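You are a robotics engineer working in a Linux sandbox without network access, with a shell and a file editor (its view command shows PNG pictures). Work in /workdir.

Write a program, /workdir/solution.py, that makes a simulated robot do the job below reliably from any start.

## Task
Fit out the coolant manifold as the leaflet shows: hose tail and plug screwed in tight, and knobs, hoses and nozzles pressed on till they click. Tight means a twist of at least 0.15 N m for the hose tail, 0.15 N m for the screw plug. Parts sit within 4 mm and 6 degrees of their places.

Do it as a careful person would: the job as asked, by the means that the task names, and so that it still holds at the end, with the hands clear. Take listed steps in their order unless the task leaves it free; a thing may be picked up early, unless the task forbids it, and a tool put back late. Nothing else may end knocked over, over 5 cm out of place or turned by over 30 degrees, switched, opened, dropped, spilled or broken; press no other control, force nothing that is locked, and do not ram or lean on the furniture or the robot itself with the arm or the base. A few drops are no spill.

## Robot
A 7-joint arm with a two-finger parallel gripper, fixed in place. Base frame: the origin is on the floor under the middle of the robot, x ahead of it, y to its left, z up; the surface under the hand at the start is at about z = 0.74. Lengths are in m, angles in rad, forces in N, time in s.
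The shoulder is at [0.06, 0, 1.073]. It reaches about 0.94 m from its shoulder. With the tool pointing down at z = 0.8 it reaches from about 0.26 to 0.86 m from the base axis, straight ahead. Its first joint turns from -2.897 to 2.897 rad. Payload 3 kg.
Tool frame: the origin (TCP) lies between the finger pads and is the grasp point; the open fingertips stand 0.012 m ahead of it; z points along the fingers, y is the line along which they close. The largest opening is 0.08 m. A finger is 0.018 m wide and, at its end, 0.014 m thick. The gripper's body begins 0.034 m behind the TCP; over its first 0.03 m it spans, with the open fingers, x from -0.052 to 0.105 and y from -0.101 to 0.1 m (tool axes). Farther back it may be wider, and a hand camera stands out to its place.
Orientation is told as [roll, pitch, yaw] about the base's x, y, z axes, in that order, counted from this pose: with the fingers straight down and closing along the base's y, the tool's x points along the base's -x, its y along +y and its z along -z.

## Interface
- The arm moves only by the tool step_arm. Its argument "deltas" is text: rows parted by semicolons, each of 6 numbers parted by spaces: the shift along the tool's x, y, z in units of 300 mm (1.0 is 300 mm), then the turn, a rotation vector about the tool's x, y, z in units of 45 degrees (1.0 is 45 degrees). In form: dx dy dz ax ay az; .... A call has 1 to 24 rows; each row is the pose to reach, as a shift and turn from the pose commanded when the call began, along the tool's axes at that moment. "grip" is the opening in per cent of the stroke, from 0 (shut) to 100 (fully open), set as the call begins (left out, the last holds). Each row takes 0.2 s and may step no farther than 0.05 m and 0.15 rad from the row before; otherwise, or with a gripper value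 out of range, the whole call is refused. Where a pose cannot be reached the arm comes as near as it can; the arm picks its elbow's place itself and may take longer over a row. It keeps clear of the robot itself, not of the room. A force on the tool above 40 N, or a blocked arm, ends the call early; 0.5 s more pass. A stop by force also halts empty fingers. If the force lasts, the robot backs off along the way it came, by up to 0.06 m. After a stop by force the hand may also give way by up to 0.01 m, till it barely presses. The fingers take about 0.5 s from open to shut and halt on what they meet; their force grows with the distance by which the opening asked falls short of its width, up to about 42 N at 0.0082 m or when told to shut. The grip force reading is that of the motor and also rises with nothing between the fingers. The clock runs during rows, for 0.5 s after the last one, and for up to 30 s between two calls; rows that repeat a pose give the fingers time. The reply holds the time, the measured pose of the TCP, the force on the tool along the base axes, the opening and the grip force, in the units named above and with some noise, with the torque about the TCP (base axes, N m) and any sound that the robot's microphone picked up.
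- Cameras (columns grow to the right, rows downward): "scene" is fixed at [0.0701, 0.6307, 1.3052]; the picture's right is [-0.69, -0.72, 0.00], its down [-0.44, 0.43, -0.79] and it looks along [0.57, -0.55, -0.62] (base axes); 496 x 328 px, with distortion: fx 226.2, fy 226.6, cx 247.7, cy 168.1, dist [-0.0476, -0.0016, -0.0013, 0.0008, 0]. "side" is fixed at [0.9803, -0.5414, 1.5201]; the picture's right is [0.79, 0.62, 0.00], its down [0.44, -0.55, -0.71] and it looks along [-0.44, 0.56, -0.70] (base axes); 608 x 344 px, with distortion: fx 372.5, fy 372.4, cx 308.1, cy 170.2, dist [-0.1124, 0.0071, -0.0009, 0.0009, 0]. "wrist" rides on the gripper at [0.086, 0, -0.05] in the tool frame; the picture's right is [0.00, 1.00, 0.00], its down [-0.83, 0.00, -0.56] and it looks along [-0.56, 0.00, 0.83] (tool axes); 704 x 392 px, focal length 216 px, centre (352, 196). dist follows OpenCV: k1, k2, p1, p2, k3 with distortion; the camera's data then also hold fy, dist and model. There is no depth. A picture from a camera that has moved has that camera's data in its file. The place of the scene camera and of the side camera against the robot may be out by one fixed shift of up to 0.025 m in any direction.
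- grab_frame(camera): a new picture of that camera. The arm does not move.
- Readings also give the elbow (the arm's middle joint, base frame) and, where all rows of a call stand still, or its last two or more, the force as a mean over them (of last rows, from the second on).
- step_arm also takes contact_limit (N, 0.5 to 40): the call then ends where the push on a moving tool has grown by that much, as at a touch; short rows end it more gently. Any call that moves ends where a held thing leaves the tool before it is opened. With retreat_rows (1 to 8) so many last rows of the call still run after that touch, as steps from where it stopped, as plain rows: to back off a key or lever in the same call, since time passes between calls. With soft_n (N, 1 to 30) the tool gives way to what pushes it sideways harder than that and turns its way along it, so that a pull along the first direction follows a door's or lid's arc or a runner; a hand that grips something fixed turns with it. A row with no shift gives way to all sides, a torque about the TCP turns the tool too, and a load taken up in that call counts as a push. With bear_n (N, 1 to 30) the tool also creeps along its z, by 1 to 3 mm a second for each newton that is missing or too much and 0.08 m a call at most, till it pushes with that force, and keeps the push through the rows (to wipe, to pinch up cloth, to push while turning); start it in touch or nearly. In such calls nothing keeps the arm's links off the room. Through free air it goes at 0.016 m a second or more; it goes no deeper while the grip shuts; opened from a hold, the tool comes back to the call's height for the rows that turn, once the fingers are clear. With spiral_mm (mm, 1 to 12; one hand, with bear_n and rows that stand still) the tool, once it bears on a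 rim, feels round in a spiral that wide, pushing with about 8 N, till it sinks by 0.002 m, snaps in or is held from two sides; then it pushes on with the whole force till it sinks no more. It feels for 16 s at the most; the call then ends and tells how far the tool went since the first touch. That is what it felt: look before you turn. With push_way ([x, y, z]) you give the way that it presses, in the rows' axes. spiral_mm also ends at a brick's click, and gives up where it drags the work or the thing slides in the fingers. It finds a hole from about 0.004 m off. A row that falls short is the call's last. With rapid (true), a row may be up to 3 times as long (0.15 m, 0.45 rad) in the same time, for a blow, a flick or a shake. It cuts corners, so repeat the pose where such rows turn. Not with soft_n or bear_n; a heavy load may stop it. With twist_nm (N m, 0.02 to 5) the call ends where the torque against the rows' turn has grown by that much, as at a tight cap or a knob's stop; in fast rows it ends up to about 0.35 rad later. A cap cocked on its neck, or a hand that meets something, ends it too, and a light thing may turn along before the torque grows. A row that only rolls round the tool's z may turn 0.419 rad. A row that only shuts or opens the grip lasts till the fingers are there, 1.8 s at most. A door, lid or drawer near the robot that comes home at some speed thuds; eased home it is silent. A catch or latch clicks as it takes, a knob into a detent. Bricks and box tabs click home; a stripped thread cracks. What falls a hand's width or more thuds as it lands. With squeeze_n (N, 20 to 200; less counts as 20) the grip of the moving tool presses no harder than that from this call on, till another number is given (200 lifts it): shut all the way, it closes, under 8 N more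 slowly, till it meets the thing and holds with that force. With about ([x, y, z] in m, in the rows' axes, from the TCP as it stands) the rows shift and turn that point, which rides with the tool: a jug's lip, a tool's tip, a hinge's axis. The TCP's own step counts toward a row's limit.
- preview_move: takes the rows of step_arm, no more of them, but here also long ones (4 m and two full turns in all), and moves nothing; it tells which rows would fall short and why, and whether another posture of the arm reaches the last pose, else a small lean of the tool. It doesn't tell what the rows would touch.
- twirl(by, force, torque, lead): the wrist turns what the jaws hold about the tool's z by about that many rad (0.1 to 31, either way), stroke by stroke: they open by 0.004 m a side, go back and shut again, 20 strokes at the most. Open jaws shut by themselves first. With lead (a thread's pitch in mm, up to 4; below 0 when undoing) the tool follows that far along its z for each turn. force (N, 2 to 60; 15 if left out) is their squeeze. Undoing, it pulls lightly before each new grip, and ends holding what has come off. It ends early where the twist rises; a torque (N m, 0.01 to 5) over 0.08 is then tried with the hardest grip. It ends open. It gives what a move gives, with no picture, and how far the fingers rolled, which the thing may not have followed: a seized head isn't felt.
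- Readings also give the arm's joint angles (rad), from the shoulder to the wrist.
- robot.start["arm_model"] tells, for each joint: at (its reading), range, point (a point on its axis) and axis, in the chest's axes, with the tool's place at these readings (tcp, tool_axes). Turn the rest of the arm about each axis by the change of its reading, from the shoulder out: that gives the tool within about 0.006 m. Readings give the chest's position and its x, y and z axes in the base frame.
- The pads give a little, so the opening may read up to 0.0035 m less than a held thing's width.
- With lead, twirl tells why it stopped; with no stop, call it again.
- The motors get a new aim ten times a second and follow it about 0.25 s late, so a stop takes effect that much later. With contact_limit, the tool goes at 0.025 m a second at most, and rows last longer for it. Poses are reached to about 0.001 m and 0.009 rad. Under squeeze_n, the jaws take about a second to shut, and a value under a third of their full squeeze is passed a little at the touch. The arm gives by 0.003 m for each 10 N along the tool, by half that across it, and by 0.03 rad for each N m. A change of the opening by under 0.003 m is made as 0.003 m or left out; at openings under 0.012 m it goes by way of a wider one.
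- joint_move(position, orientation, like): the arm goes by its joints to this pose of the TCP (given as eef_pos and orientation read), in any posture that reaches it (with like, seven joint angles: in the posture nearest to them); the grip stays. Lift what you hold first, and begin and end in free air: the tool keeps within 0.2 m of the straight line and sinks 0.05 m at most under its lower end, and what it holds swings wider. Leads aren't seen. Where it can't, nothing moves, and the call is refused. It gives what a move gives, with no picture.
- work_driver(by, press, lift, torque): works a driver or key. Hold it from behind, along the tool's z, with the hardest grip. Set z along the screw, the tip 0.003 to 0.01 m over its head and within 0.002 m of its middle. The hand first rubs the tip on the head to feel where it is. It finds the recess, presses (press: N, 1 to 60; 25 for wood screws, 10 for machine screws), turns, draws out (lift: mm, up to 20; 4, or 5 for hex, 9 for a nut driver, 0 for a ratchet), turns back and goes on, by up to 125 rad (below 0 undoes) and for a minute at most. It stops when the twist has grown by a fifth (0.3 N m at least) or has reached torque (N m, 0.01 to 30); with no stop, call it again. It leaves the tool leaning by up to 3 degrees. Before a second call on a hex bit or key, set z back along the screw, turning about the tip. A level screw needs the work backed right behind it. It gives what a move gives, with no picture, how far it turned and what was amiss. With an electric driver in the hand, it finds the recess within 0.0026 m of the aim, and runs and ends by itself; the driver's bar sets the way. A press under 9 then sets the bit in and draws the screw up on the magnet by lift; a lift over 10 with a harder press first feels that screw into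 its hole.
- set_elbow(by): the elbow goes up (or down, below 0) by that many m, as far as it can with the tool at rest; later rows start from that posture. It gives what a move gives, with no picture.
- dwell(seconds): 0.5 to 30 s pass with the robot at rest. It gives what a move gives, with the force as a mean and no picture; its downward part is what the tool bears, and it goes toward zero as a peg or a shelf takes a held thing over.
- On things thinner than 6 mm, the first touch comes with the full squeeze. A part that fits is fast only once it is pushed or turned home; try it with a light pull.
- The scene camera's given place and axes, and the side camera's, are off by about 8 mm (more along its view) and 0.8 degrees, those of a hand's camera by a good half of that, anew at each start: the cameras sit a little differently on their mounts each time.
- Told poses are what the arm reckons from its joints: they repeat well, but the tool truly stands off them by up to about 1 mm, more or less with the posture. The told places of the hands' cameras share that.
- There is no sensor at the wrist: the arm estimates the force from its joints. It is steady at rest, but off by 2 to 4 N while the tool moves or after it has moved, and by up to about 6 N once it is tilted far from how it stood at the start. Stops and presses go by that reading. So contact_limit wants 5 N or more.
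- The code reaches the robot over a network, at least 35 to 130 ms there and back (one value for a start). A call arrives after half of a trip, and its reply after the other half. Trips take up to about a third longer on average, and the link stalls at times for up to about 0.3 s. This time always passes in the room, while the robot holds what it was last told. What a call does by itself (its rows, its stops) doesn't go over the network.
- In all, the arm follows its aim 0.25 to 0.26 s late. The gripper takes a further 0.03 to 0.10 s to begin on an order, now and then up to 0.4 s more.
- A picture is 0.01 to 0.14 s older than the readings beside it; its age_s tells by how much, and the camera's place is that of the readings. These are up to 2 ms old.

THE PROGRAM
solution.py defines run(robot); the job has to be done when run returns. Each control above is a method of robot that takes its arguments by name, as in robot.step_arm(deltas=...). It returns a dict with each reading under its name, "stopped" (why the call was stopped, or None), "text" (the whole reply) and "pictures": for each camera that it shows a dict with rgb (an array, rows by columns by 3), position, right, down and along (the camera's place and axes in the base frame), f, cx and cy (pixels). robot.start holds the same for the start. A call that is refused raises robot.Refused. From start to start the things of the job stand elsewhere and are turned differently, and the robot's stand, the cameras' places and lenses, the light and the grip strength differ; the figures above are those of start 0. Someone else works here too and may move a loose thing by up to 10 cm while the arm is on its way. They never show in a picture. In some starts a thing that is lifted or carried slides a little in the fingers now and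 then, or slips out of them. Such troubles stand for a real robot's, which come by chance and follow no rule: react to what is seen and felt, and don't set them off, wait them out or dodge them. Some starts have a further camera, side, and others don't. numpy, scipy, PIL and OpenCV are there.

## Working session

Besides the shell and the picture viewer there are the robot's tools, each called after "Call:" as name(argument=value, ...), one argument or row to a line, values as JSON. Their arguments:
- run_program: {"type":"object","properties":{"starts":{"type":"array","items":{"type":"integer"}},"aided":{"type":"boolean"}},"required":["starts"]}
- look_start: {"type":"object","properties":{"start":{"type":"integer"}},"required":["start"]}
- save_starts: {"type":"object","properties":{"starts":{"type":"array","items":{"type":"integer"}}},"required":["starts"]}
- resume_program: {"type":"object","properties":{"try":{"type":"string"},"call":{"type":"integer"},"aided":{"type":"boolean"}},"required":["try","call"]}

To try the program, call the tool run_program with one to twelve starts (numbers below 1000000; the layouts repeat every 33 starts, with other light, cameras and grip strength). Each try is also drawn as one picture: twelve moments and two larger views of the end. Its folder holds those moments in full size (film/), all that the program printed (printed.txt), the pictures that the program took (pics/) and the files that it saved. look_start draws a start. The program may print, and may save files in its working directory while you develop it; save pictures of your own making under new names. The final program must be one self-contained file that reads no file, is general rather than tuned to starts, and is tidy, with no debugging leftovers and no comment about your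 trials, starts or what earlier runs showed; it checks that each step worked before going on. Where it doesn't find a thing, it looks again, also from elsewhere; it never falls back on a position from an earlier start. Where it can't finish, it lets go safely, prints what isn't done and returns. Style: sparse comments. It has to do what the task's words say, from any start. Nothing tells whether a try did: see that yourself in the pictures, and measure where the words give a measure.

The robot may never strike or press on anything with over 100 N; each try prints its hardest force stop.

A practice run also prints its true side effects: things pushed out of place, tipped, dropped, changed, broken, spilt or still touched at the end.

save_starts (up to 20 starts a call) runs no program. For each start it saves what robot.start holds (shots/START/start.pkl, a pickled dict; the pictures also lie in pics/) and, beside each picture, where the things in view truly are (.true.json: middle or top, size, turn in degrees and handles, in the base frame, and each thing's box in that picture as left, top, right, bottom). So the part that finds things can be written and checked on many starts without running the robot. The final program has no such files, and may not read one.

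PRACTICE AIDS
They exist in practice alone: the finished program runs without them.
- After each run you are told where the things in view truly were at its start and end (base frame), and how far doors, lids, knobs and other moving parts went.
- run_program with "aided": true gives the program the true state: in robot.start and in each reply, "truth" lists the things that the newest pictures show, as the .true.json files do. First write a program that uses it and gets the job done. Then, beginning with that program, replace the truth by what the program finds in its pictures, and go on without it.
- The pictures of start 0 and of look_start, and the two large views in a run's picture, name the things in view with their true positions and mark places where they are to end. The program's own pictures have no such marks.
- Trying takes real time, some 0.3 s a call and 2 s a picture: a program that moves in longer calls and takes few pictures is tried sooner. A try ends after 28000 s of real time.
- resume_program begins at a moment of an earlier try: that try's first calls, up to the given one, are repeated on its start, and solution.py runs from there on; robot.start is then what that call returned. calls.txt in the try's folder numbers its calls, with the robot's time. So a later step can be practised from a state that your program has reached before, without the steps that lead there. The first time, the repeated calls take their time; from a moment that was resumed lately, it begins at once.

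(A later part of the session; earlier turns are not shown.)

```bash
cd /workdir; sed -n 328,376p src/g_job.py; ls runs | tail -12; grep -n "feel\|spiral\|pull\|~\|!!\|fitted" runs/021_start74/log.txt | sed -n 1,200p | cut -c1-220
```

```text
    def rise_from(self, thing):
        arm = self.arm
        arm.move(shifted(arm.T, Z * max(thing.skin[:, 2].max() + .02 - fingertips(arm.T, arm.gap), .02)), step=.01)

    def resting_pitch(self, ledge):
        """The hand's pitch at which the held thing is best set down, and its merit."""
        grip = self.grip
        pitches, merit = setting_down(self.thing.shape, inv(grip.held)[None], np.array([grip.width]), np.pi, ledge)
        if np.isfinite(merit[0]) and not grip.rough:
            return pitches[0], merit[0]
        return np.arcsin(grip.T[2, 0]), -np.inf

    def over(self, spot, yaw):
        """The hand's pose with the held thing set down at spot."""
        R = facing(yaw, self.resting_pitch(self.bench.support(spot[None])[0] > spot[2] + .01)[0])
        return self.bench.laid(self.thing.shape, R @ self.grip.held[:3, :3], spot) @ inv(self.grip.held)

    def places(self):
        """Free spots with a yaw of the hand, those first from which the held thing is best taken again."""
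        arm, bench, shape = self.arm, self.bench, self.thing.shape
        obstacles = bench.obstacles(self.thing)
        spots = [bench.at(x, y) for x in (-.16, -.2, -.24) for y in np.arange(-.25, .26, .05)]
        spots.sort(key=lambda spot: abs(norm(spot[:2]) - .5) + .1 * norm(spot - arm.T[:3, 3])
                   - 3 * min(obstacles.tree.query(spot)[0], .13))
        batches = [(some, 30, .02) for some in np.split(np.array(spots), 11)]
        if self.resting_pitch(True)[1] > self.resting_pitch(False)[1]:
            batches.insert(0, ([bench.at(-.05, y) for y in (-.218, -.267, -.332, -.382, .218, .267, .332, .382)], 15, 0))
        for some, step, margin in batches:
            options = []
            for spot in some:
                yaws = heading(spot) + np.arange(0, 360, step) * DEG
                goals = np.array([self.over(spot, yaw) for yaw in yaws])
                room = obstacles.room(goals, self.release_width(goals[0]))
                merits = np.zeros(len(yaws))
                for k, T in enumerate(goals @ self.grip.held):
                    if tilt_of(T) > .5:
                        thing = Thing(shape, bench.laid(shape, toppled(shape, T[:3, :3]), spot))
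                        grip = handling_grip(arm, obstacles, thing, square_grips)
                        merits[k] = grip.merit if grip else 0
                merits += (np.roll(merits, 1) + np.roll(merits, -1)) / 2 - 3 * np.abs(wrap(yaws - heading(spot) - .7))
                merits += np.minimum(room[:, 2], .02) / MM + 100 * min(obstacles.tree.query(spot)[0], .06)
                for yaw, goal, merit, (_, beside, around) in zip(yaws, goals, merits, room):
                    above = shifted(goal, .025 * Z)
                    if (beside > max(margin, MM) and around > 0 and reachable(arm, goal)
                            and obstacles.clearance(above[None], arm.gap) > max(.8 * margin, .01)
                            and obstacles.tree.query(apply(goal @ self.grip.held, shape.skin))[0].min() > .008):
                        options.append((merit, spot, yaw))
            yield from (option[1:] for option in sorted(options, key=lambda option: -option[0])[:8])
017_start316
017_start74
018_start33
018_start37
019_start33
019_start37
020_start14
020_start33
021_start109
021_start14
021_start316
021_start74
25:[69]   feel 4.5 n=9 0.1,-0.1,2.6:-1,-1,2 -0.2,-0.2,0.5:-2,-1,2 0.1,0.1,-2.7:-2,-1,-2
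26:[76]   feel 4.5 n=7 0.1,-0.2,4.6:-0,-1,1 0.2,-0.2,4.6:-0,-1,4 0.2,-0.2,4.6:0,-1,8
33:[114]   feel 4.5 n=10 -0.1,0.3,0.5:1,0,2 0.1,-0.7,-2.1:2,-0,2 0.7,0.1,-4.5:2,0,2
34:[115]   feel 4.5 n=1 0.7,0.2,5.8:1,0,6
40:[157]   feel 3.5 n=5 -0.6,0.8,6.2:-4,1,1 -0.6,0.8,6.2:-2,-0,3 -0.6,0.8,6.2:-2,-1,5
41:[162]    ~ step_arm t 297.4 None stopped in row 4: it sank and bears again, or is held from two sides; the commanded pose is now the measured one
42:[162]   spiral [0.4919 0.5099 0.7912] [0.0, 0.0, 0.0]
45:[167]    ~ twirl t 404.6 None the twist at the wrist rose to the torque asked for
47:[169]    ~ twirl t 417.4 None the twist at the wrist rose to the torque asked for
50:[175]  hose tail fitted
55:[205]   feel 3.5 n=6 -0.3,-0.0,5.5:-1,0,3 -0.2,-0.1,5.5:-1,0,3 -0.2,-0.1,5.5:-2,-0,5
56:[208]    ~ step_arm t 483.3 None stopped in row 4: it sank and bears again, or is held from two sides; the commanded pose is now the measured one
57:[208]   spiral [0.6509 0.3501 0.7907] [0.0, 0.0, 0.0]
60:[213]    ~ twirl t 592.4 None the twist at the wrist rose to the torque asked for
62:[215]    ~ twirl t 604.9 None the twist at the wrist rose to the torque asked for
65:[221]  plug fitted
70:[258]   feel 9 n=7 0.2,0.2,8.5:-1,-1,6 0.1,0.2,8.5:-3,-1,9 0.2,0.1,8.5:-2,-1,11
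71:[262]    ~ step_arm t 680.3 None stopped in row 4: it sank and bears again, or is held from two sides; the commanded pose is now the measured one
72:[262]   spiral [0.5174 0.4539 0.7956] [-0.0004, -0.0006, -0.0068]
73:[262]   feel 35 n=0 
74:[270]   pull False
77:[288]   feel 9 n=8 -0.2,0.1,8.4:-1,-3,6 -0.2,0.1,8.4:-1,-3,8 -0.2,0.1,8.4:-3,-3,12
78:[291]    ~ step_arm t 720.6 None stopped in row 4: it sank and bears again, or is held from two sides; the commanded pose is now the measured one
79:[291]   spiral [0.5176 0.4539 0.7955] [-0.0006, -0.0003, -0.0067]
80:[291]   feel 35 n=0 
81:[298]   pull False
83:[300] !! the knob does not click
88:[317]   feel 4.5 n=10 -0.0,0.2,0.2:2,0,0 -0.1,0.2,-2.2:-1,1,0 -0.1,0.1,-4.8:1,1,0
89:[320]   feel 4.5 n=3 0.1,0.1,3.5:1,0,1 0.3,0.1,2.9:-0,-1,1 0.3,0.2,2.9:-1,-2,5
95:[367]   feel 9 n=12 0.5,0.1,1.7:-0,-3,4 0.5,0.1,1.6:-2,-2,8 0.6,0.1,1.6:-1,-2,11
96:[372]    ~ step_arm t 842.0 snap None
97:[372]   feel 35 n=5 0.5,0.1,3.5:-3,-1,19 0.4,0.2,3.2:-2,-1,22 0.0,0.1,2.6:-1,-3,23
99:[385]  knob fitted
104:[423]   feel 9 n=12 -0.0,0.1,1.6:-1,1,5 0.0,0.2,1.6:-2,0,7 0.1,0.2,1.5:-3,-1,11
105:[427]    ~ step_arm t 926.4 snap None
106:[427]   feel 35 n=4 0.1,0.5,3.5:-3,-2,16 0.1,0.5,3.4:-2,-2,20 0.1,0.5,2.4:-4,-3,22
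108:[436]  knob fitted
112:[458]    ~ step_arm t 979.0 None stopped in row 14: the held thing left the tool; the commanded pose is now the measured one
113:[458] !! the arm was stopped: stopped in row 14: the held thing left the tool; the commanded pose is now the measured one
121:[521]   feel 9 n=7 -0.6,0.2,8.1:-3,-0,6 -0.5,0.1,8.0:-4,-1,9 -0.6,0.1,8.0:-3,-2,12
122:[525]    ~ step_arm t 1105.9 None stopped in row 4: it sank and bears again, or is held from two sides; the commanded pose is now the measured one
123:[525]   spiral [0.5955 0.3759 0.7955] [0.0003, -0.0005, -0.0069]
124:[525]   feel 35 n=0 
125:[533]   pull False
128:[550]   feel 9 n=7 0.3,0.0,8.4:-1,-0,6 0.3,0.0,8.4:-2,-1,8 -0.1,0.1,8.0:-2,-1,11
129:[553]    ~ step_arm t 1148.5 None stopped in row 4: it sank and bears again, or is held from two sides; the commanded pose is now the measured one
130:[553]   spiral [0.5958 0.3758 0.7954] [-0.0001, 0.0, 0.0001]
131:[553]   feel 35 n=0 
132:[561]   pull False
134:[563] !! the knob does not click
139:[579]   feel 4.5 n=9 0.1,-0.7,1.4:-1,-0,1 0.0,-0.9,-0.9:0,0,-1 -0.1,-0.2,-3.5:-0,0,-1
140:[583]   feel 4.5 n=4 0.1,-0.2,3.7:1,1,-1 -0.1,-0.2,3.1:-1,-0,1 0.1,-0.2,3.0:-2,-1,5
146:[623]   feel 9 n=6 0.3,0.0,9.4:0,-0,3 0.3,0.0,9.3:-0,-1,6 0.3,0.0,9.3:-2,-2,10
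147:[625]    ~ step_arm t 1262.5 None stopped in row 4: it sank and bears again, or is held from two sides; the commanded pose is now the measured one
148:[625]   spiral [0.5962 0.3761 0.7964] [-0.0011, -0.0002, -0.0076]
149:[625]   feel 35 n=0 
150:[632]   pull False
153:[654]   feel 9 n=12 -0.4,-0.0,2.7:-3,-0,5 -0.2,-0.1,2.4:-1,-0,8 -0.2,-0.1,2.3:-2,-1,10
154:[658]    ~ step_arm t 1306.5 snap None
155:[658]   feel 35 n=4 -0.2,-0.1,4.2:-2,-2,15 -0.2,-0.1,4.1:-3,-3,19 -0.5,-0.1,3.1:-2,-3,21
157:[667]  knob fitted
162:[711]   feel 9 n=14 -0.7,-0.0,2.5:-2,-3,5 -0.7,0.0,2.4:-1,-2,6 -0.7,-0.0,2.4:-4,-3,10
163:[719]    ~ step_arm t 1403.0 snap None
164:[719]   feel 35 n=8 -0.4,0.1,4.1:-3,-2,22 -0.3,0.1,3.9:-2,-2,25 -0.3,-0.4,2.9:-1,-0,27
166:[731]  short hose fitted
171:[769]   feel 9 n=13 -0.2,-0.5,2.0:-2,-1,4 -0.2,-0.5,2.0:-2,-1,6 0.1,0.1,2.1:-3,-2,10
172:[775]    ~ step_arm t 1495.5 snap None
173:[775]   feel 35 n=6 -0.1,0.2,3.9:1,0,20 0.1,0.3,3.8:-0,0,24 -0.2,-0.7,2.6:-1,-2,24
175:[787]  medium hose fitted
180:[830]   feel 9 n=15 0.3,0.8,1.9:-1,0,4 0.2,0.7,1.9:1,0,6 0.4,0.5,1.8:-1,1,10
181:[835]    ~ step_arm t 1591.6 snap None
182:[835]   feel 35 n=5 1.2,0.6,3.7:-1,-0,17 0.8,0.3,3.6:1,2,21 -0.2,-0.3,2.8:-3,1,23
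184:[846]  long hose fitted
189:[881]   feel 9 n=10 0.2,-0.7,7.9:-1,-1,9 0.2,-0.5,6.8:-1,-2,9 0.2,-0.5,6.7:-2,-3,11
190:[888]    ~ step_arm t 1674.3 snap stopped in row 3: the force on the tool passed its limit at 40 N (the readings are from after the stop); the commanded pose is now the measured one
191:[888]   feel 35 n=7 0.4,-0.6,7.0:-2,-4,23 0.4,-0.5,6.9:0,-1,24 0.1,-0.5,3.0:-4,-8,36
192:[889]    ~ step_arm t 1675.7 pop None
193:[891]    ~ step_arm t 1678.8 thud None
195:[897] !! the round nozzle is not home
197:[904] !! the round nozzle is not where it was
206:[961]   feel 4.5 n=9 -0.1,-1.2,2.4:-1,-3,0 -0.1,-1.2,0.0:0,-3,-2 0.0,-1.5,-2.8:1,-2,-0
207:[965]   feel 4.5 n=4 0.2,-1.5,8.2:1,-2,1 0.2,-1.5,8.2:-0,-3,4 0.3,-1.4,8.2:-1,-4,7
214:[1001]   feel 4.5 n=10 -1.3,0.7,0.2:0,-0,-1 -0.3,0.4,-2.2:-1,-0,-1 -0.2,0.3,-2.6:-2,1,4
215:[1002]   feel 4.5 n=1 -0.1,0.2,5.8:-3,-0,7
221:[1045]   feel 9 n=10 0.5,-0.2,8.0:1,-1,8 0.3,-0.3,6.7:-0,-3,9 0.3,-0.2,6.5:1,-2,9
222:[1052]    ~ step_arm t 1977.4 snap None
223:[1052]   feel 35 n=7 0.6,-0.2,6.9:-1,-1,21 0.5,-0.2,6.6:1,-3,22 0.3,-0.5,2.3:2,-1,18
225:[1063]  round nozzle fitted
230:[1099]   feel 9 n=11 0.2,0.0,7.9:-2,-1,6 -0.2,0.0,6.5:0,-1,8 0.0,0.1,6.4:-2,-2,10
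231:[1105]    ~ step_arm t 2062.2 snap None
232:[1105]   feel 35 n=6 -0.2,-0.0,7.0:-1,0,18 -0.2,-0.0,6.8:-2,-1,21 0.0,0.1,2.8:0,2,17
234:[1115]  flat nozzle fitted
239:[1151]   feel 9 n=11 -0.2,-0.4,7.4:-2,-1,6 -0.6,-0.6,6.1:1,-0,6 -0.3,-0.5,5.6:-1,-2,10
240:[1156]    ~ step_arm t 2146.3 snap None
241:[1156]   feel 35 n=5 -0.3,-0.5,6.7:-3,-3,15 -0.4,-0.8,6.5:-1,-1,15 -0.8,-0.6,2.1:1,1,12
243:[1166]  bent nozzle fitted
245:[1173] !! real 1702 s, 1173 calls, 173 views, left 0
```

```bash
cd /workdir; cat src/f_plan.py; cat src/b_shapes.py
```

```text
# ---------------------------------------------------------------- choosing grips

PITCHES = np.arange(-55, 70.1, 2.5) * DEG
PITCHED = np.array([pose(R=facing(0, pitch)) for pitch in PITCHES])
SPINS = np.array([pose(R=turn(Z * yaw)) for yaw in np.arange(24) * 15 * DEG])
NEEDED_ROOM = np.array([1, 1, 2.5]) * MM


class Grip:
    """A way to take a thing: the hand's pose, the thing's pose in it, and the jaws' widths.

    seat: the thing's pose when fitted with this grip, if it can be; rough: only good for carrying;
    doubt: how much lower the thing may hang than is thought.
    """

    def __init__(self, T, held, width, opening, merit, rough=False):
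        self.T, self.width, self.opening, self.merit, self.rough = T, width, opening, merit, rough
        self.held = self.planned = held
        self.seat, self.gap, self.doubt = None, width, 0


def comfort(room):
    """A merit for the three kinds of room; minus infinity where one is too small."""
    merit = np.minimum(room, (.003, .005, .015)) @ (2, 2, 1) / MM
    return np.where((room >= NEEDED_ROOM).all(-1), merit, -np.inf)


def approach_comfort(obstacles, poses, opening):
    merit = comfort(obstacles.room(poses, opening))
    for lift in (.015, .035):
        good = np.isfinite(merit)
        if good.any():
            merit[good] = np.minimum(merit[good], comfort(obstacles.room(shifted(poses[good], lift * Z), opening)))
    return merit


def clears_own_part(thing, grip):
    """Whether the open hand comes down, and the fingers close, without meeting the thing elsewhere."""
    above = np.array([shifted(grip.T, lift * MM * Z) for lift in (0, 5, 10, 20)])
    return (hand(grip.width + 2 * MM).distance(apply(inv(grip.T), thing.skin)).min() > 0
            and hand(grip.opening).distance(apply(inv(above), thing.skin)).min() > 0)


def reachable(arm, T):
    return arm.posture(T) is not None and arm.posture(shifted(T, .04 * Z)) is not None


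def tried(thing, poses):
    """For each pose, how often the hand has had trouble with the thing when turned about like that."""
    return sum(((R * poses[:, :3, :3]).sum((1, 2)) > 1 + 2 * np.cos(20 * DEG) for R in thing.failed), np.zeros(len(poses)))


def fitting_grip(arm, obstacles, thing, seat):
    """The best grip with which an upright thing can go straight on its seat, or None."""
    shape, best, most = thing.shape, None, -np.inf
    if tilt_of(thing.T) > 12 * DEG:
        return None
    spins = SPINS[[6, 18]] if shape is FLAT else SPINS
    for pitch in np.array([0] if shape.screw else [0, -6, 6, -12, 12, -18, 18, -25, 25, 32, 40, 48]) * DEG:
        if most > 28 - 20 * abs(pitch):
            break
        G = pose(shape.hold * Z, facing(0, pitch))
        picks, places = thing.T @ spins @ G, seat @ spins @ G
        at_seat = approach_comfort(obstacles, places, shape.width + .008) - 8 * tried(thing, places)
        at_seat[[not (np.isfinite(merit) and reachable(arm, T)) for T, merit in zip(places, at_seat)]] = -np.inf
        for spare, cost in ((.013, 0), (.007, 4)):
            at_pick = approach_comfort(obstacles, picks, shape.width + spare) - 8 * tried(thing, picks)
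            for i in np.nonzero(np.isfinite(at_pick))[0]:
                j = i if shape is BENT else at_seat.argmax()
                ahead = min(picks[i, :3, 3] @ -picks[i, :3, 0], 0) + min(places[j, :3, 3] @ -places[j, :3, 0], 0)
                merit = min(at_pick[i], at_seat[j]) + .1 * at_pick[i] + 3 * ahead - 20 * abs(pitch) - cost
                grip = Grip(picks[i], inv(spins[i] @ G), shape.width, shape.width + spare, merit)
                if merit > most and clears_own_part(thing, grip) and reachable(arm, picks[i]):
                    most, best = merit, grip
                    best.seat = seat @ spins[j] @ inv(spins[i])
    return best


@lru_cache(None)
def side_grips(shape):
    """Poses of the hand in the shape's frame that close along its y, with width and merit."""
    grips = []
    for low, high, width in shape.zones:
        zone = np.outer(np.linspace(low, high, 20), Z)
        for height, pitch in product(np.linspace(low + .004, high - .004, 3), np.arange(-180, 180, 5) * DEG):
            for x, z in product((-5, 0, 5), (0, 3, 6, 8.5)):
                G = pose(height * Z, facing(0, pitch)) @ pose((-x * MM, 0, -z * MM))
                line = apply(inv(G), zone) / MM
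                length = ((np.abs(line[:, 0]) < 8) & (line[:, 2] > -6) & (line[:, 2] < 11)).mean() * (high - low) / MM
                if length > 6.5:
                    grips.append((G, width, min(length, 12) - .3 * abs(x) - .4 * max(z - 3, 0)))
    return tuple(map(np.array, zip(*grips)))


def square_grips(thing):
    """Poses of the hand in the thing's frame that close across its axis and about level."""
    up = thing.T[2, :3]
    G, width, merit = side_grips(thing.shape)
    if abs(up[2]) > .97:
        spins, costs = SPINS, np.zeros(len(SPINS))
    else:
        rolls = np.array([0, -8, 8, 180, 172, 188]) * DEG
        spins = np.array([pose(R=turn(Z * (heading(up) + roll))) for roll in rolls])
        costs = np.array([0, 5, 5, 0, 5, 5])
    return (spins[:, None] @ G).reshape(-1, 4, 4), np.tile(width, len(spins)), (merit - costs[:, None]).ravel()


def slant_grips(thing):
    """Poses of the hand in the thing's frame that close on its bulk from any side, only to carry it."""
    return slants(thing.shape, tuple(thing.T[:3, :3].ravel()))


@lru_cache(8)
def slants(shape, rotation):
    own, grips = pose(R=np.reshape(rotation, (3, 3))), []
    skin = apply(own, shape.fine_skin[norm(shape.fine_skin - shape.bulk) < .05] - shape.bulk)
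    for yaw, pitch in product(np.arange(0, 360, 10) * DEG, np.arange(-35, 51, 5) * DEG):
        R = facing(yaw, pitch)
        local = skin @ R / MM
        for across in (-5, 0, 5):
            x, y, z = local[np.abs(local[:, 0] - across) < 9].T
            for back in (0, 3, 6, 8, 10):
                pads, reached = z + back < 12.5, z + back < 10
                if reached.any() and np.ptp(y[reached]) > np.ptp(y) - 2.5:
                    low, high = y[pads].min(), y[pads].max()
                    skew = abs(x[pads & (y < low + .5)].mean() - x[pads & (y > high - .5)].mean()) / (high - low + 1)
                    if skew < .5 and high - low < 60:
                        T = pose(shape.bulk) @ own.T @ pose(R @ (across, (low + high) / 2, -back) * MM, R)
                        grips.append((T, np.ceil(high - low) * MM, -10 * skew - .3 * abs(across) - .6 * back))
    return tuple(map(np.array, zip(*grips))) if grips else (np.zeros((0, 4, 4)), np.zeros(0), np.zeros(0))


def setting_down(shape, G, width, tilt_now, ledge):
    """For each grip the best pitch of the hand at which to put the shape down, and its merit.

    On the rim of a tray (ledge) the hand's body can hang lower than on the table.
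    """
    tilt = np.arccos(np.clip(G[:, 2, :3] @ PITCHED[:, 2, :3].T, -1, 1))
    merit = np.full(tilt.shape, -np.inf)
    slack = min(12 * DEG, .011 / shape.height)
    for rest, worth in ((np.pi, 0), (shape.lying, 60), (0, 120)):
        if rest < tilt_now + .5:
            near = np.abs(tilt - rest) < slack
            merit[near] = worth - 1.2 * np.abs(tilt - rest)[near] / DEG
    k, p = np.nonzero(np.isfinite(merit))
    up = np.einsum('kij,kj->ki', G[k, :3, :3], PITCHED[p, 2, :3])
    ups, which = np.unique(up.round(3), axis=0, return_inverse=True)
    lowest = (ups @ shape.hull.T).min(1)[which.ravel()] - (up * G[k, :3, 3]).sum(1)
    heights = apply(PITCHED, hand(width.max() + .008).corners.reshape(-1, 3))[..., 2]
    heights[:, 8 * FINGER_BOXES:] += ledge * (LEDGE - 2 * MM)
    room = heights.min(1)[p] - lowest
    merit[k, p] += np.where(room < 1.2 * MM, -np.inf, 2 * np.minimum(room, .003) / MM - 3 * np.abs(PITCHES[p]))
    return PITCHES[merit.argmax(1)], merit.max(1) - 20 * ledge


def handling_grip(arm, obstacles, thing, kind):
    """The grip of that kind that brings a thing nearest to standing upright, or None."""
    G, width, merit = kind(thing)
    poses = thing.T @ G
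    good = poses[:, 2, 2] < -.5
    for w in np.unique(width):
        some = good & (width == w)
        good[some] = apply(poses[some], hand(w + .007).corners.reshape(-1, 3))[..., 2].min(1) > obstacles.table + MM
    G, width, merit, poses = G[good], width[good], merit[good], poses[good]
    if not good.any():
        return None
    rough = kind is slant_grips
    progress = 0 if rough else np.maximum(*[setting_down(thing.shape, G, width, tilt_of(thing.T), ledge)[1]
                                            for ledge in (False, True)])
    merit = merit + progress - 3 * np.arccos(np.minimum(-poses[:, 2, 2], 1)) - 8 * tried(thing, poses)
    best, most, reach, hopeless = None, -np.inf, {}, set()
    for k in np.argsort(-merit):
        if merit[k] + 31 <= most or not np.isfinite(merit[k]):
            break
        key = np.round(poses[k, :3, :3] + 2, 3).tobytes()
        for spare, cost in ((.013, 0), (.007, 4)):
            if key in hopeless:
                break
            room = obstacles.room(poses[[k]], width[k] + spare)[0]
            if room[2] < -.015 and rough:
                hopeless.add(key)
            if room[2] < NEEDED_ROOM[2]:
                break
            if merit[k] + comfort(room) - cost <= most:
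                continue
            if key not in reach:
                reach[key] = reachable(arm, poses[k])
            total = merit[k] + approach_comfort(obstacles, poses[[k]], width[k] + spare)[0] - cost
            grip = Grip(poses[k], inv(G[k]), width[k], width[k] + spare, total, rough)
            if not reach[key]:
                hopeless.add(key)
            elif total > most and clears_own_part(thing, grip):
                most, best = total, grip
    return best


def any_grip(arm, obstacles, thing):
    return handling_grip(arm, obstacles, thing, square_grips) or handling_grip(arm, obstacles, thing, slant_grips)


def next_grip(arm, obstacles, thing, seat):
    return fitting_grip(arm, obstacles, thing, seat) or any_grip(arm, obstacles, thing)


def presses(arm, obstacles, thing):
    """Poses of the shut hand with its fingertips on top of a thing, the best first."""
    skin, bulk = apply(thing.T, thing.shape.fine_skin), apply(thing.T, thing.shape.bulk)[0]
    top = np.r_[bulk[:2], skin[norm((skin - bulk)[:, :2]) < .008, 2].max()]
    poses = []
    for yaw, pitch, roll in product(range(0, 360, 10), range(-35, 46, 10), (0, -15, 15, -28, 28)):
        R = facing(yaw * DEG, pitch * DEG) @ turn(X * roll * DEG)
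        tips = hand(0).corners[:FINGER_BOXES].reshape(-1, 3) @ R.T
        poses.append(pose(top - tips[tips[:, 2] < tips[:, 2].min() + 2 * MM].mean(0), R))
    poses = np.array(poses)
    merit = approach_comfort(obstacles, shifted(poses, -2 * MM * Z), 0) - 8 * tried(thing, poses)
    merit -= 20 * np.abs(poses[:, 2, 1]) + 12 * poses[:, 2, 2]
    return list(islice((poses[k] for k in np.argsort(-merit) if np.isfinite(merit[k]) and reachable(arm, poses[k])), 60))


def plan_drag(arm, bench, thing):
    """A pose that presses on a thing, and a shift that takes the thing to where it can be gripped."""
    obstacles = bench.obstacles(thing)
    poses, shifts, options = presses(arm, obstacles, thing), [], []

    def gaps(shift):
        skin = thing.skin + shift + 3 * MM * Z
        return np.array([obstacles.solids.distance(skin).min(), obstacles.tree.query(skin)[0].min()])

    def passes(T, way):
        room = obstacles.room(shifted(np.array([T] * len(way)), way - 2 * MM * Z), 0)
        return np.isfinite(comfort(room)).all() and reachable(arm, shifted(T, way[-1]))

    for angle, length in product(np.arange(16) * np.pi / 8, (.025, .05, .08)):
        way = np.linspace(0, length, 7)[1:, None] * (turn(Z * angle) @ X)
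        x, y, _ = apply(inv(bench.frame), thing.middle + way[-1])[0]
        if x > -.25 and abs(y) < .52 and all((gaps(shift) > np.minimum(gaps(0), 2 * MM) - 1.5 * MM).all() for shift in way):
            shifts.append((300 * min(gaps(way[-1]).min(), .04) - 100 * x, way))
    for openness, way in sorted(shifts, key=first, reverse=True):
        T = next((T for T in poses if passes(T, way)), None)
        if T is not None:
            grip = any_grip(arm, obstacles, Thing(thing.shape, shifted(thing.T, way[-1])))
            options.append((openness + (100 + grip.merit if grip else 0), T, way[-1]))
            if (grip and grip.merit > 18) or len(options) > 13:
                break
    if not options:
        raise Trouble(f'the {thing.shape.name} cannot be gripped where it is')
    return max(options, key=first)[1:]


# ---------------------------------------------------------------- the things

def lathe(*profile, sides=32, at=(0, 0)):
    """Corners of a convex body from (radius, height) pairs."""
    a = np.arange(sides) * 2 * np.pi / sides
    return MM * np.concatenate([np.c_[at[0] + r * np.cos(a), at[1] + r * np.sin(a), np.full(sides, z)]
                                for r, z in profile])


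def ball(centre, top, at=(0, 0), radius=8.4):
    angles = np.linspace(-.6, np.arcsin((top - centre) / radius), 7)
    return lathe(*[(radius * np.cos(a), centre + radius * np.sin(a)) for a in angles], at=at)


def skin_of(pieces, spacing=5):
    """Points about that many millimetres apart on convex pieces."""
    points = []
    for corners in pieces:
        faces = corners[ConvexHull(corners).simplices]
        points.append(np.linspace(faces, np.roll(faces, 1, 1), 9)[[0, 4, 2, 6, 1, 3, 5, 7]].reshape(-1, 3))
    points = np.concatenate(points)
    return points[np.unique(np.round(points / (spacing * MM)), axis=0, return_index=True)[1]]


class Shape:
    """A kind of part, drawn upright on its foot as convex pieces.

    hold: height of the TCP and width of the grip when it is fitted; entry: how far it sinks onto
    its seat; zones: (from, to, width) of the stretches that can be gripped; lying: tilt at rest
    on its side; repeat: the turn after which it looks the same, 0 if round.
    """

    def __init__(self, name, colour, pieces, hold, entry, zones, lying=90, repeat=0, screw=False):
        self.name, self.colour, self.pieces, self.screw = name, colour, pieces, screw
        self.hold, self.width = np.multiply(hold, MM)
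        self.entry, self.zones = entry * MM, np.multiply(zones, MM)
        self.lying, self.repeat = lying * DEG, repeat * DEG
        corners = np.concatenate(pieces)
        self.hull = corners[ConvexHull(corners).vertices]
        self.height = corners[:, 2].max()
        self.middle = (corners.min(0) + corners.max(0)) / 2
        self.skin, self.fine_skin = skin_of(pieces), skin_of(pieces, 1.5)
        self.bulk = Z * (self.zones[0, :2].mean() if self.height < .06 else self.height / 2)
        self.keyed = repeat >= 180


def hose(name, beads):
    length = 32 + 20 * beads
    bead = ((10.2, -1), (11.7, 2), (11.8, 5), (11.9, 8), (11, 11), (10.3, 15), (8, 19))
    pieces = [lathe((11.6, 0), (11.6, 12.4), (8.9, 18))]
    pieces += [lathe(*[(r, z + 20 * k) for r, z in bead]) for k in range(1, beads + 1)]
    pieces.append(ball(length - 6.6, length))
    zones = [(20 * k, 20 * k + 11, 23.8) for k in {beads, beads - 1}]
    return Shape(name, 'blue', pieces, (length - 24, 23.8), 12, zones)


def spout():
    a = np.arange(20) * np.pi / 10

    def ring(bend, on, radius=6.85):
        along, out = np.array([0, -np.sin(bend), np.cos(bend)]), np.array([0, np.cos(bend), np.sin(bend)])
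        centre = np.array([0, -8.2, 27.8]) + 8.2 * out + on * along
        return MM * (centre + radius * (np.outer(np.cos(a), out) + np.outer(np.sin(a), X)))

    rings = [ring(0, -9)] + [ring(bend, 0) for bend in np.linspace(0, np.pi / 2, 4)]
    tip = np.vstack([rings[-1], ring(np.pi / 2, 8.5), ring(np.pi / 2, 17.9, 4.3)])
    return [np.vstack(pair) for pair in zip(rings, rings[1:])] + [tip]


def fan():
    return MM * np.array([(3.3 * i, width * j, z) for i in (-1, 1) for j in (-1, 1)
                          for width, z in ((7.1, 14), (21.4, 49.5))])


TAIL = Shape('hose tail', 'brass',
             [lathe((6.8, 0), (8, 2), (8, 6)), lathe((14.4, 6), (14.4, 17.4), sides=6), lathe((5.8, 17.4), (5.8, 46))]
             + [lathe((6.9, z), (5.8, z + 6.5)) for z in (26.5, 33, 39.5)],
             (20.5, 28.8), 6, [(6, 17.7, 28.8), (20, 45, 12.6)], lying=102, repeat=60, screw=True)
PLUG = Shape('plug', 'black', [lathe((5, 0), (6, 2), (6, 6)), lathe((12.9, 6), (12.9, 18))],
             (20.5, 25.8), 6, [(6, 18, 25.8)], screw=True)
PLUG_TIPPED = 38 * DEG
KNOB = Shape('knob', 'red', [lathe((13.6, 0), (13.6, 18)), lathe((14.5, 11), (14.5, 18))],
             (15, 29), 10, [(0, 18, 29)])
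SHORT, MEDIUM, LONG = hose('short hose', 2), hose('medium hose', 4), hose('long hose', 6)
ROUND = Shape('round nozzle', 'orange', [lathe((11.7, 0), (11.7, 12.3), (4.4, 45))],
              (15, 23.4), 12, [(0, 14, 23.4)], lying=102)
FLAT = Shape('flat nozzle', 'orange', [lathe((11.8, 0), (11.8, 12.4), (5, 24)), fan()],
             (38, 6.6), 12, [(0, 13, 23.6), (27, 49, 6.6)], lying=102, repeat=180)
BENT = Shape('bent nozzle', 'orange', [lathe((11.8, 0), (11.8, 12.3), (6.85, 22))] + spout(),
             (15, 23.6), 12, [(0, 13, 23.6)], lying=102, repeat=360)

ROWS = (55.1, 0, -55.1)
ROW_OFF = 20.5
HOLE_OFF = 112
THREAD = 1.25
BALLS = [piece for y in ROWS for piece in (lathe((14.3, 0), (14.3, 7.6), sides=6, at=(ROW_OFF, y)),
                                           ball(13.4, 19.9, (ROW_OFF, y)))]
STEMS = [piece for y in ROWS for piece in (lathe((9.8, 0), (9.8, 7.7), sides=6, at=(-ROW_OFF, y)),
                                           lathe((4, 7.7), (4, 17), (2.8, 18.2), at=(-ROW_OFF, y)))]
HOLES = [lathe((8.1, -.4), at=(0, HOLE_OFF)), lathe((6.5, -.4), at=(0, -HOLE_OFF))]
TOP = [MM * np.array([(i * x, j * y, 0) for i in (-1, 1) for j in (-1, 1) for x, y in ((38, 131), (34, 135.3))])]
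FITTINGS = skin_of(BALLS + STEMS)
PEGS = np.concatenate([lathe((r, -2), sides=8, at=(-26.5, side * y)) for side, r in ((1, 7.5), (-1, 3))
                       for y in (235, 300, 365)] + [lathe((7.5, -2), sides=8, at=(47.5, y)) for y in (235, 300, 365)])

TABLE = -32
BLOCKS = [((-38, -135, TABLE), (38, 135, 0)), ((-65, 202, TABLE), (87, 398, -8)),
          ((-65, -398, TABLE), (87, -202, -8))]
TABS = [((-17, -160, TABLE), (17, 160, -20)), ((-3, 180, TABLE), (25, 420, -22)),
        ((-3, -420, TABLE), (25, -180, -22))]
LEDGE = .024
BACK_WALL = .35
LEAN = pose((0, 0, 6 * MM), turn(30 * DEG * Y))
LEAFLET = [(LEAN, (0, -210, -5), (8, 210, 300)), (LEAN, (0, -120, 60), (160, 120, 300)),
           (pose(), (0, -210, 0), (193, 210, 4))]
SHEET = [apply(LEAN, MM * np.array(list(product((0, 3), (-210, 210), (0, 297)))))]

# The leaflet in its order: picture number, shape, foot of the seated part, the hose it sits on.
Step = namedtuple('Step', 'picture shape foot under')
STEPS = ([Step(2, TAIL, (0, HOLE_OFF, -6), None), Step(3, PLUG, (0, -HOLE_OFF, -6), None)]
         + [Step(4, KNOB, (-ROW_OFF, y, 8), None) for y in ROWS]
         + [Step(5, shape, (ROW_OFF, y, 8), None) for shape, y in zip((SHORT, MEDIUM, LONG), ROWS)]
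         + [Step(picture, shape, (ROW_OFF, y, under.height / MM - 4), under)
            for picture, shape, under, y in zip((6, 7, 8), (ROUND, FLAT, BENT), (SHORT, MEDIUM, LONG), ROWS)])
```

```bash
cd /workdir; grep -n "def release_width" -A22 src/g_job.py; ls runs/021_start74 | grep -v '^v' ; sed -n 880,895p runs/021_start74/calls.txt | cut -c1-330; grep -h "40 N" runs/*/log.txt | cut -c1-100 | sort | uniq | head -30
```

```text
315:    def release_width(self, T):
316-        """An opening with which the fingers, rising from T, pass the held thing."""
317-        passing = apply(self.grip.held, self.thing.shape.skin) - np.arange(0, .06, .004)[:, None, None] * T[2, :3]
318-        openings = np.minimum(self.arm.gap + np.array([.009, .016, .028, .04]), FULL_GAP)
319-        return max(openings, key=lambda gap: min(hand(gap).distance(passing)[..., :FINGER_BOXES].min(), .002))
320-
321-    def let_go(self):
322-        """Opens the fingers and lifts them off the thing."""
323-        arm, thing = self.arm, self.thing
324-        thing.T = arm.T @ self.grip.held
325-        opening, self.grip = self.release_width(arm.T), None
326-        arm.grip(opening)
327-        self.rise_from(thing)
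328-
329-    def rise_from(self, thing):
330-        arm = self.arm
331-        arm.move(shifted(arm.T, Z * max(thing.skin[:, 2].max() + .02 - fingertips(arm.T, arm.gap), .02)), step=.01)
332-
333-    def resting_pitch(self, ledge):
334-        """The hand's pitch at which the held thing is best set down, and its merit."""
335-        grip = self.grip
336-        pitches, merit = setting_down(self.thing.shape, inv(grip.held)[None], np.array([grip.width]), np.pi, ledge)
337-        if np.isfinite(merit[0]) and not grip.rough:
calls.txt
film
film.png
log.txt
pics
printed.txt
setup.pkl
solution.py
880 1663.7 s step_arm
881 1665.1 s step_arm
882 1666.5 s step_arm
883 1667.8 s step_arm
884 1669.2 s step_arm
885 1670.6 s step_arm
886 1672.0 s step_arm
887 1673.3 s step_arm
888 1674.3 s step_arm
889 1675.7 s step_arm
890 1677.0 s step_arm
891 1678.8 s step_arm
892 1681.4 s step_arm
893 1683.4 s step_arm
894 1686.4 s step_arm
895 1686.4 s grab_frame
[1607]    ~ step_arm t 3937.6 None stopped in row 3: the force on the tool passed its limit at 40 N 
[1607] !! the arm was stopped: stopped in row 3: the force on the tool passed its limit at 40 N (the
[1635]    ~ step_arm t 3988.2 None stopped in row 3: the force on the tool passed its limit at 40 N 
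[1635] !! the arm was stopped: stopped in row 3: the force on the tool passed its limit at 40 N (the
[888]    ~ step_arm t 1674.3 snap stopped in row 3: the force on the tool passed its limit at 40 N (
```

```bash
cd /workdir; grep -n "bent" runs/021_start109/log.txt | cut -c1-220; tail -25 runs/021_start109/log.txt | cut -c1-220; grep -h "sits True" runs/01[5-9]*/log.txt runs/02*/log.txt | grep -E "bent|flat" | cut -c1-200
```

```text
13:[41]    bent nozzle at [0.6308 0.2582 0.7857] tilt 0.0 head -0 | err [-0.2  0.2 -0.3] tilt 0 yaw -90.0
177:[883] locate bent nozzle at [0.6308 0.2583 0.7854] tilt 0.0 head -1 | err [-0.2  0.3 -0.6] tilt 0 yaw -90.0 v [130, 131]
184:[937] sits True 0.99 off [ 0.2 -0.2  0.1] bent nozzle at [ 0.6793 -0.1621  0.9414] tilt 0.3 head 5 | err [ 0.3 -0.1 -0.6] tilt 1 yaw -85.0
185:[937]  bent nozzle fitted
[800] put_down pitch -27.5 62 | ledge 70.0 95
[806]   inhand v122 [174 222] foot [-10.8   0.1   9.1] axis [75. -0.] gap 23.0  err [-0.3 -0.1  0.6] tilt 4 yaw -37.0
[817]   feel 4.5 n=10 0.0,0.8,0.8:-1,2,1 0.1,0.5,-1.4:-0,2,1 0.0,0.6,-4.0:-0,2,2
[820]   feel 4.5 n=3 0.0,0.5,3.9:0,2,1 -0.1,0.3,3.4:1,3,3 0.0,0.3,3.6:0,3,5
[823]   released flat nozzle at [ 0.6086 -0.4808  0.7883] tilt 0.0 head 52 | err [ -0.4   1.2 -26.7] tilt 4 yaw -37.0 cpu 1
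[829] locate flat nozzle at [ 0.6069 -0.4826  0.7889] tilt 0.0 head 52 | err [-0.1 -0.6 -0.1] tilt 0 yaw -38.0 v [123, 124]
[829] pick [ 0.6069 -0.4826  0.8022] yaw -38 pitch -0 roll -0 w 6.6 open 19.6 foot [ 0.  0. 38.] axis [0. 0.] merit 34 
[845]   inhand v126 [ 94 164] foot [ 0.3  0.  37.8] axis [-0. -0.] gap 8.0  err [ 0.5  0.6 -0.4] tilt 0 yaw -38.0
[849]   inhand v127 [118 166] foot [ 0.6  0.5 37.7] axis [-0.  0.] gap 8.0  err [ 0.2 -0.5  0.1] tilt 0 yaw 90.0
[864]   feel 9 n=10 -0.3,-0.2,8.0:-1,-1,7 -0.4,-0.5,6.7:-2,-1,7 -0.3,-0.5,6.2:-3,-1,10
[869]    ~ step_arm t 1720.4 snap None
[869]   feel 35 n=5 -0.2,-0.0,7.2:-2,0,16 -0.2,-0.0,7.0:-3,0,18 -0.6,-0.1,2.8:-1,-1,15
[879] sits True 0.97 off [-0.6 -0.1  1.1] flat nozzle at [ 0.6782 -0.0999  0.9051] tilt 0.3 head 180 | err [0.2 0.1 0.1] tilt 0 yaw 90.0
[879]  flat nozzle fitted
[883] locate bent nozzle at [0.6308 0.2583 0.7854] tilt 0.0 head -1 | err [-0.2  0.3 -0.6] tilt 0 yaw -90.0 v [130, 131]
[883] pick [0.6309 0.2655 0.779 ] yaw 59 pitch 0 roll -0 w 23.6 open 36.6 foot [-0. -0. 15.] axis [-0. -0.] merit 34 
[899]   inhand v133 [134 195] foot [ 0.7 -0.1 13.5] axis [ 0. -0.] gap 23.0  err [-0.2 -0.5  0.1] tilt 0 yaw -90.0
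[902]   inhand v134 [132 198] foot [ 1.5 -0.1 13.3] axis [ 0. -0.] gap 23.0  err [-1. -1.  1.] tilt 1 yaw -86.0
[917]   feel 9 n=9 0.0,0.0,8.8:-1,0,8 -0.1,0.0,8.2:-2,0,9 0.0,-0.1,6.6:-2,0,11
[927]    ~ step_arm t 1813.9 snap None
[927]   feel 35 n=10 0.0,-0.2,6.8:-3,-1,30 -0.3,-0.2,4.5:-0,1,26 -0.4,-0.6,2.8:-2,1,28
[937] sits True 0.99 off [ 0.2 -0.2  0.1] bent nozzle at [ 0.6793 -0.1621  0.9414] tilt 0.3 head 5 | err [ 0.3 -0.1 -0.6] tilt 1 yaw -85.0
[937]  bent nozzle fitted
[943] review []
[944] !! real 1418 s, 944 calls, 140 views, left 0
[697] sits True 0.98 off [-0.5 -0.2  0.6] flat nozzle at [0.55   0.4793 0.9053] tilt 0.2 head 44 | err [ 0.  -0.7  0.3] tilt 0 yaw -45.0
[754] sits True 0.88 off [0.  0.  0.1] bent nozzle at [0.5939 0.4356 0.9416] tilt 0.6 head 45 | err [-0.1 -0.4 -0.4] tilt 0 yaw -45.0
[668] sits True 0.98 off [ 0.2 -0.1  1. ] flat nozzle at [0.5515 0.4788 0.9056] tilt 0.6 head 45 | err [ 1.5 -0.2  0.6] tilt 0 yaw -45.0
[721] sits True 0.97 off [0.4 0.1 0.7] bent nozzle at [0.5947 0.4348 0.9418] tilt 1.5 head 45 | err [ 0.7 -0.2 -0.2] tilt 0 yaw -45.0
[642] sits True 1.00 off [-0.2 -0.1  0.7] flat nozzle at [0.5503 0.5504 0.9047] tilt 0.4 head 45 | err [ 0.3  0.4 -0.3] tilt 0 yaw -45.0
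[691] sits True 0.97 off [0.4 0.1 0.1] bent nozzle at [0.594  0.5066 0.9411] tilt 1.0 head 46 | err [-0.   0.6 -0.9] tilt 0 yaw -44.0
[726] sits True 1.00 off [-0.1 -0.2  1.1] flat nozzle at [0.5503 0.4782 0.9058] tilt 0.3 head 45 | err [ 0.3 -0.8  0.8] tilt 0 yaw -45.0
[783] sits True 0.98 off [-0.5 -0.1 -0.1] bent nozzle at [0.5938 0.4346 0.9421] tilt 1.0 head 45 | err [-0.2 -1.4  0.1] tilt 1 yaw -45.0
[657] sits True 0.99 off [0.1 0.1 1.4] flat nozzle at [0.6785 0.1007 0.9056] tilt 0.3 head -0 | err [ 0.5  0.7 -0.4] tilt 1 yaw -90.0
[707] sits True 0.98 off [ 0.2 -0.2  0.2] bent nozzle at [0.6782 0.0383 0.9416] tilt 1.0 head 1 | err [ 0.2  0.3 -0.4] tilt 0 yaw -90.0
[685] sits True 0.99 off [0.2 0.1 2.2] flat nozzle at [0.5867 0.4438 0.9063] tilt 0.2 head 45 | err [ 0.7 -0.2  1.3] tilt 1 yaw -44.0
[741] sits True 0.93 off [0.3 0.  1. ] bent nozzle at [0.6302 0.3997 0.9421] tilt 1.1 head 45 | err [ 1.2 -0.3  0.1] tilt 0 yaw -45.0
[693] sits True 0.99 off [-0.2 -0.   0.2] flat nozzle at [0.551  0.5502 0.9042] tilt 0.3 head 45 | err [ 1.   0.2 -0.8] tilt 0 yaw -45.0
[742] sits True 0.98 off [ 0.3 -0.2  0.3] bent nozzle at [0.5948 0.5063 0.9406] tilt 0.7 head 46 | err [ 0.8  0.3 -1.4] tilt 1 yaw -44.0
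[680] sits True 1.00 off [-0.1 -0.   1. ] flat nozzle at [0.5504 0.4789 0.9055] tilt 0.3 head 45 | err [ 0.4 -0.1  0.5] tilt 0 yaw -45.0
[729] sits True 0.99 off [-0.1 -0.2  0.9] bent nozzle at [0.5944 0.435  0.9427] tilt 0.3 head 46 | err [ 0.4 -1.  -0.3] tilt 1 yaw -44.0
[722] sits True 1.00 off [0.1 0.2 1.6] flat nozzle at [0.5146 0.5152 0.9056] tilt 0.7 head 45 | err [-0.4  0.2  0.6] tilt 0 yaw -45.0
[775] sits True 0.99 off [-0.   0.2  0.8] bent nozzle at [0.5588 0.4712 0.942 ] tilt 0.7 head 46 | err [-0.2  0.2 -0. ] tilt 1 yaw -44.0
[722] sits True 1.00 off [-0.1 -0.3  0.7] flat nozzle at [ 0.6781 -0.0004  0.9055] tilt 0.1 head -1 | err [ 0.1 -0.4  0.5] tilt 0 yaw -90.0
[778] sits True 0.96 off [0.1 0.  0.5] bent nozzle at [ 0.6779 -0.0622  0.9421] tilt 0.8 head 0 | err [-0.1 -0.2  0.1] tilt 0 yaw -90.0
[886] sits True 0.96 off [-0.2 -0.2  1.2] flat nozzle at [0.6213 0.4082 0.9056] tilt 1.0 head 45 | err [0.3 0.2 0.6] tilt 1 yaw -45.0
[939] sits True 0.99 off [0.1 0.2 0. ] bent nozzle at [0.6649 0.3649 0.9423] tilt 0.8 head 47 | err [-0.1 -0.1  0.3] tilt 0 yaw -44.0
[653] sits True 0.93 off [-0.2  0.1  1. ] flat nozzle at [ 0.6768 -0.0503  0.907 ] tilt 0.8 head -0 | err [-1.2 -0.3  1. ] tilt 1 yaw -90.0
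[708] sits True 0.99 off [-0.4  0.1 -0.5] bent nozzle at [ 0.677  -0.1125  0.9432] tilt 0.6 head 0 | err [-1.  -0.5  1.2] tilt 0 yaw -89.0
[660] sits True 0.95 off [-0.4 -0.3  1.3] flat nozzle at [0.5152 0.5145 0.9061] tilt 0.4 head 44 | err [ 0.2 -0.5  1.1] tilt 1 yaw -45.0
[713] sits True 0.99 off [-0.3  0.   0.2] bent nozzle at [0.559  0.4708 0.9424] tilt 0.5 head 45 | err [ 0.  -0.2  0.4] tilt 0 yaw -45.0
[662] sits True 0.99 off [ 0.4 -0.2  1.5] flat nozzle at [ 0.6787 -0.049   0.907 ] tilt 3.7 head -0 | err [0.7 0.  1. ] tilt 4 yaw -90.0
[1851] sits True 0.97 off [-0.4 -0.2  0.5] flat nozzle at [0.5504 0.5501 0.9045] tilt 0.2 head 45 | err [ 0.4  0.1 -0.5] tilt 0 yaw -45.0
[1979] sits True 0.99 off [ 0.4  0.2 -0.2] bent nozzle at [0.5942 0.5067 0.9409] tilt 0.8 head 45 | err [ 0.2  0.7 -1.1] tilt 0 yaw -45.0
[2410] sits True 0.98 off [-0.2  0.2  0.7] flat nozzle at [0.5854 0.4442 0.9052] tilt 0.3 head -135 | err [-0.6  0.2  0.2] tilt 1 yaw 135.0
[2587] sits True 0.91 off [0.1 0.2 0.6] bent nozzle at [0.6293 0.4001 0.9422] tilt 0.8 head 46 | err [-0.7  0.1  0.2] tilt 0 yaw -45.0
[2017] sits True 0.96 off [0.4 0.3 1.4] flat nozzle at [ 0.6784 -0.0013  0.9042] tilt 1.5 head 180 | err [ 0.4 -1.3 -0.8] tilt 1 yaw 90.0
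[2207] sits True 0.96 off [ 0.5 -0.2  1.5] bent nozzle at [ 0.6781 -0.0631  0.9409] tilt 1.4 head 0 | err [ 0.1 -1.1 -1.1] tilt 1 yaw -90.0
[879] sits True 0.97 off [-0.6 -0.1  1.1] flat nozzle at [ 0.6782 -0.0999  0.9051] tilt 0.3 head 180 | err [0.2 0.1 0.1] tilt 0 yaw 90.0
[937] sits True 0.99 off [ 0.2 -0.2  0.1] bent nozzle at [ 0.6793 -0.1621  0.9414] tilt 0.3 head 5 | err [ 0.3 -0.1 -0.6] tilt 1 yaw -85.0
[1037] sits True 1.00 off [-0.3 -0.1  1.2] flat nozzle at [0.5856 0.4439 0.9059] tilt 0.3 head 45 | err [-0.4 -0.1  0.9] tilt 0 yaw -45.0
[1094] sits True 0.92 off [0.1 0.1 0.2] bent nozzle at [0.6293 0.4002 0.9421] tilt 0.8 head 45 | err [-0.7  0.2  0.1] tilt 1 yaw -45.0
[627] sits True 0.99 off [0.1 0.  0.6] flat nozzle at [ 0.6782 -0.0502  0.908 ] tilt 0.4 head 1 | err [ 0.2 -0.2  3. ] tilt 0 yaw -89.0
[679] sits True 0.99 off [-0.3  0.1  0.6] bent nozzle at [ 0.6783 -0.112   0.9447] tilt 0.8 head 0 | err [0.3 0.  2.7] tilt 1 yaw -90.0
[1115] sits True 0.90 off [ 0.1 -0.3  1.5] flat nozzle at [0.586  0.444  0.9044] tilt 0.5 head 44 | err [ 0.  -0.  -0.6] tilt 0 yaw -46.0
[1166] sits True 0.95 off [-0.2  0.2 -0.1] bent nozzle at [0.6301 0.4004 0.9409] tilt 0.6 head 48 | err [ 0.1  0.4 -1.1] tilt 0 yaw -42.0
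```

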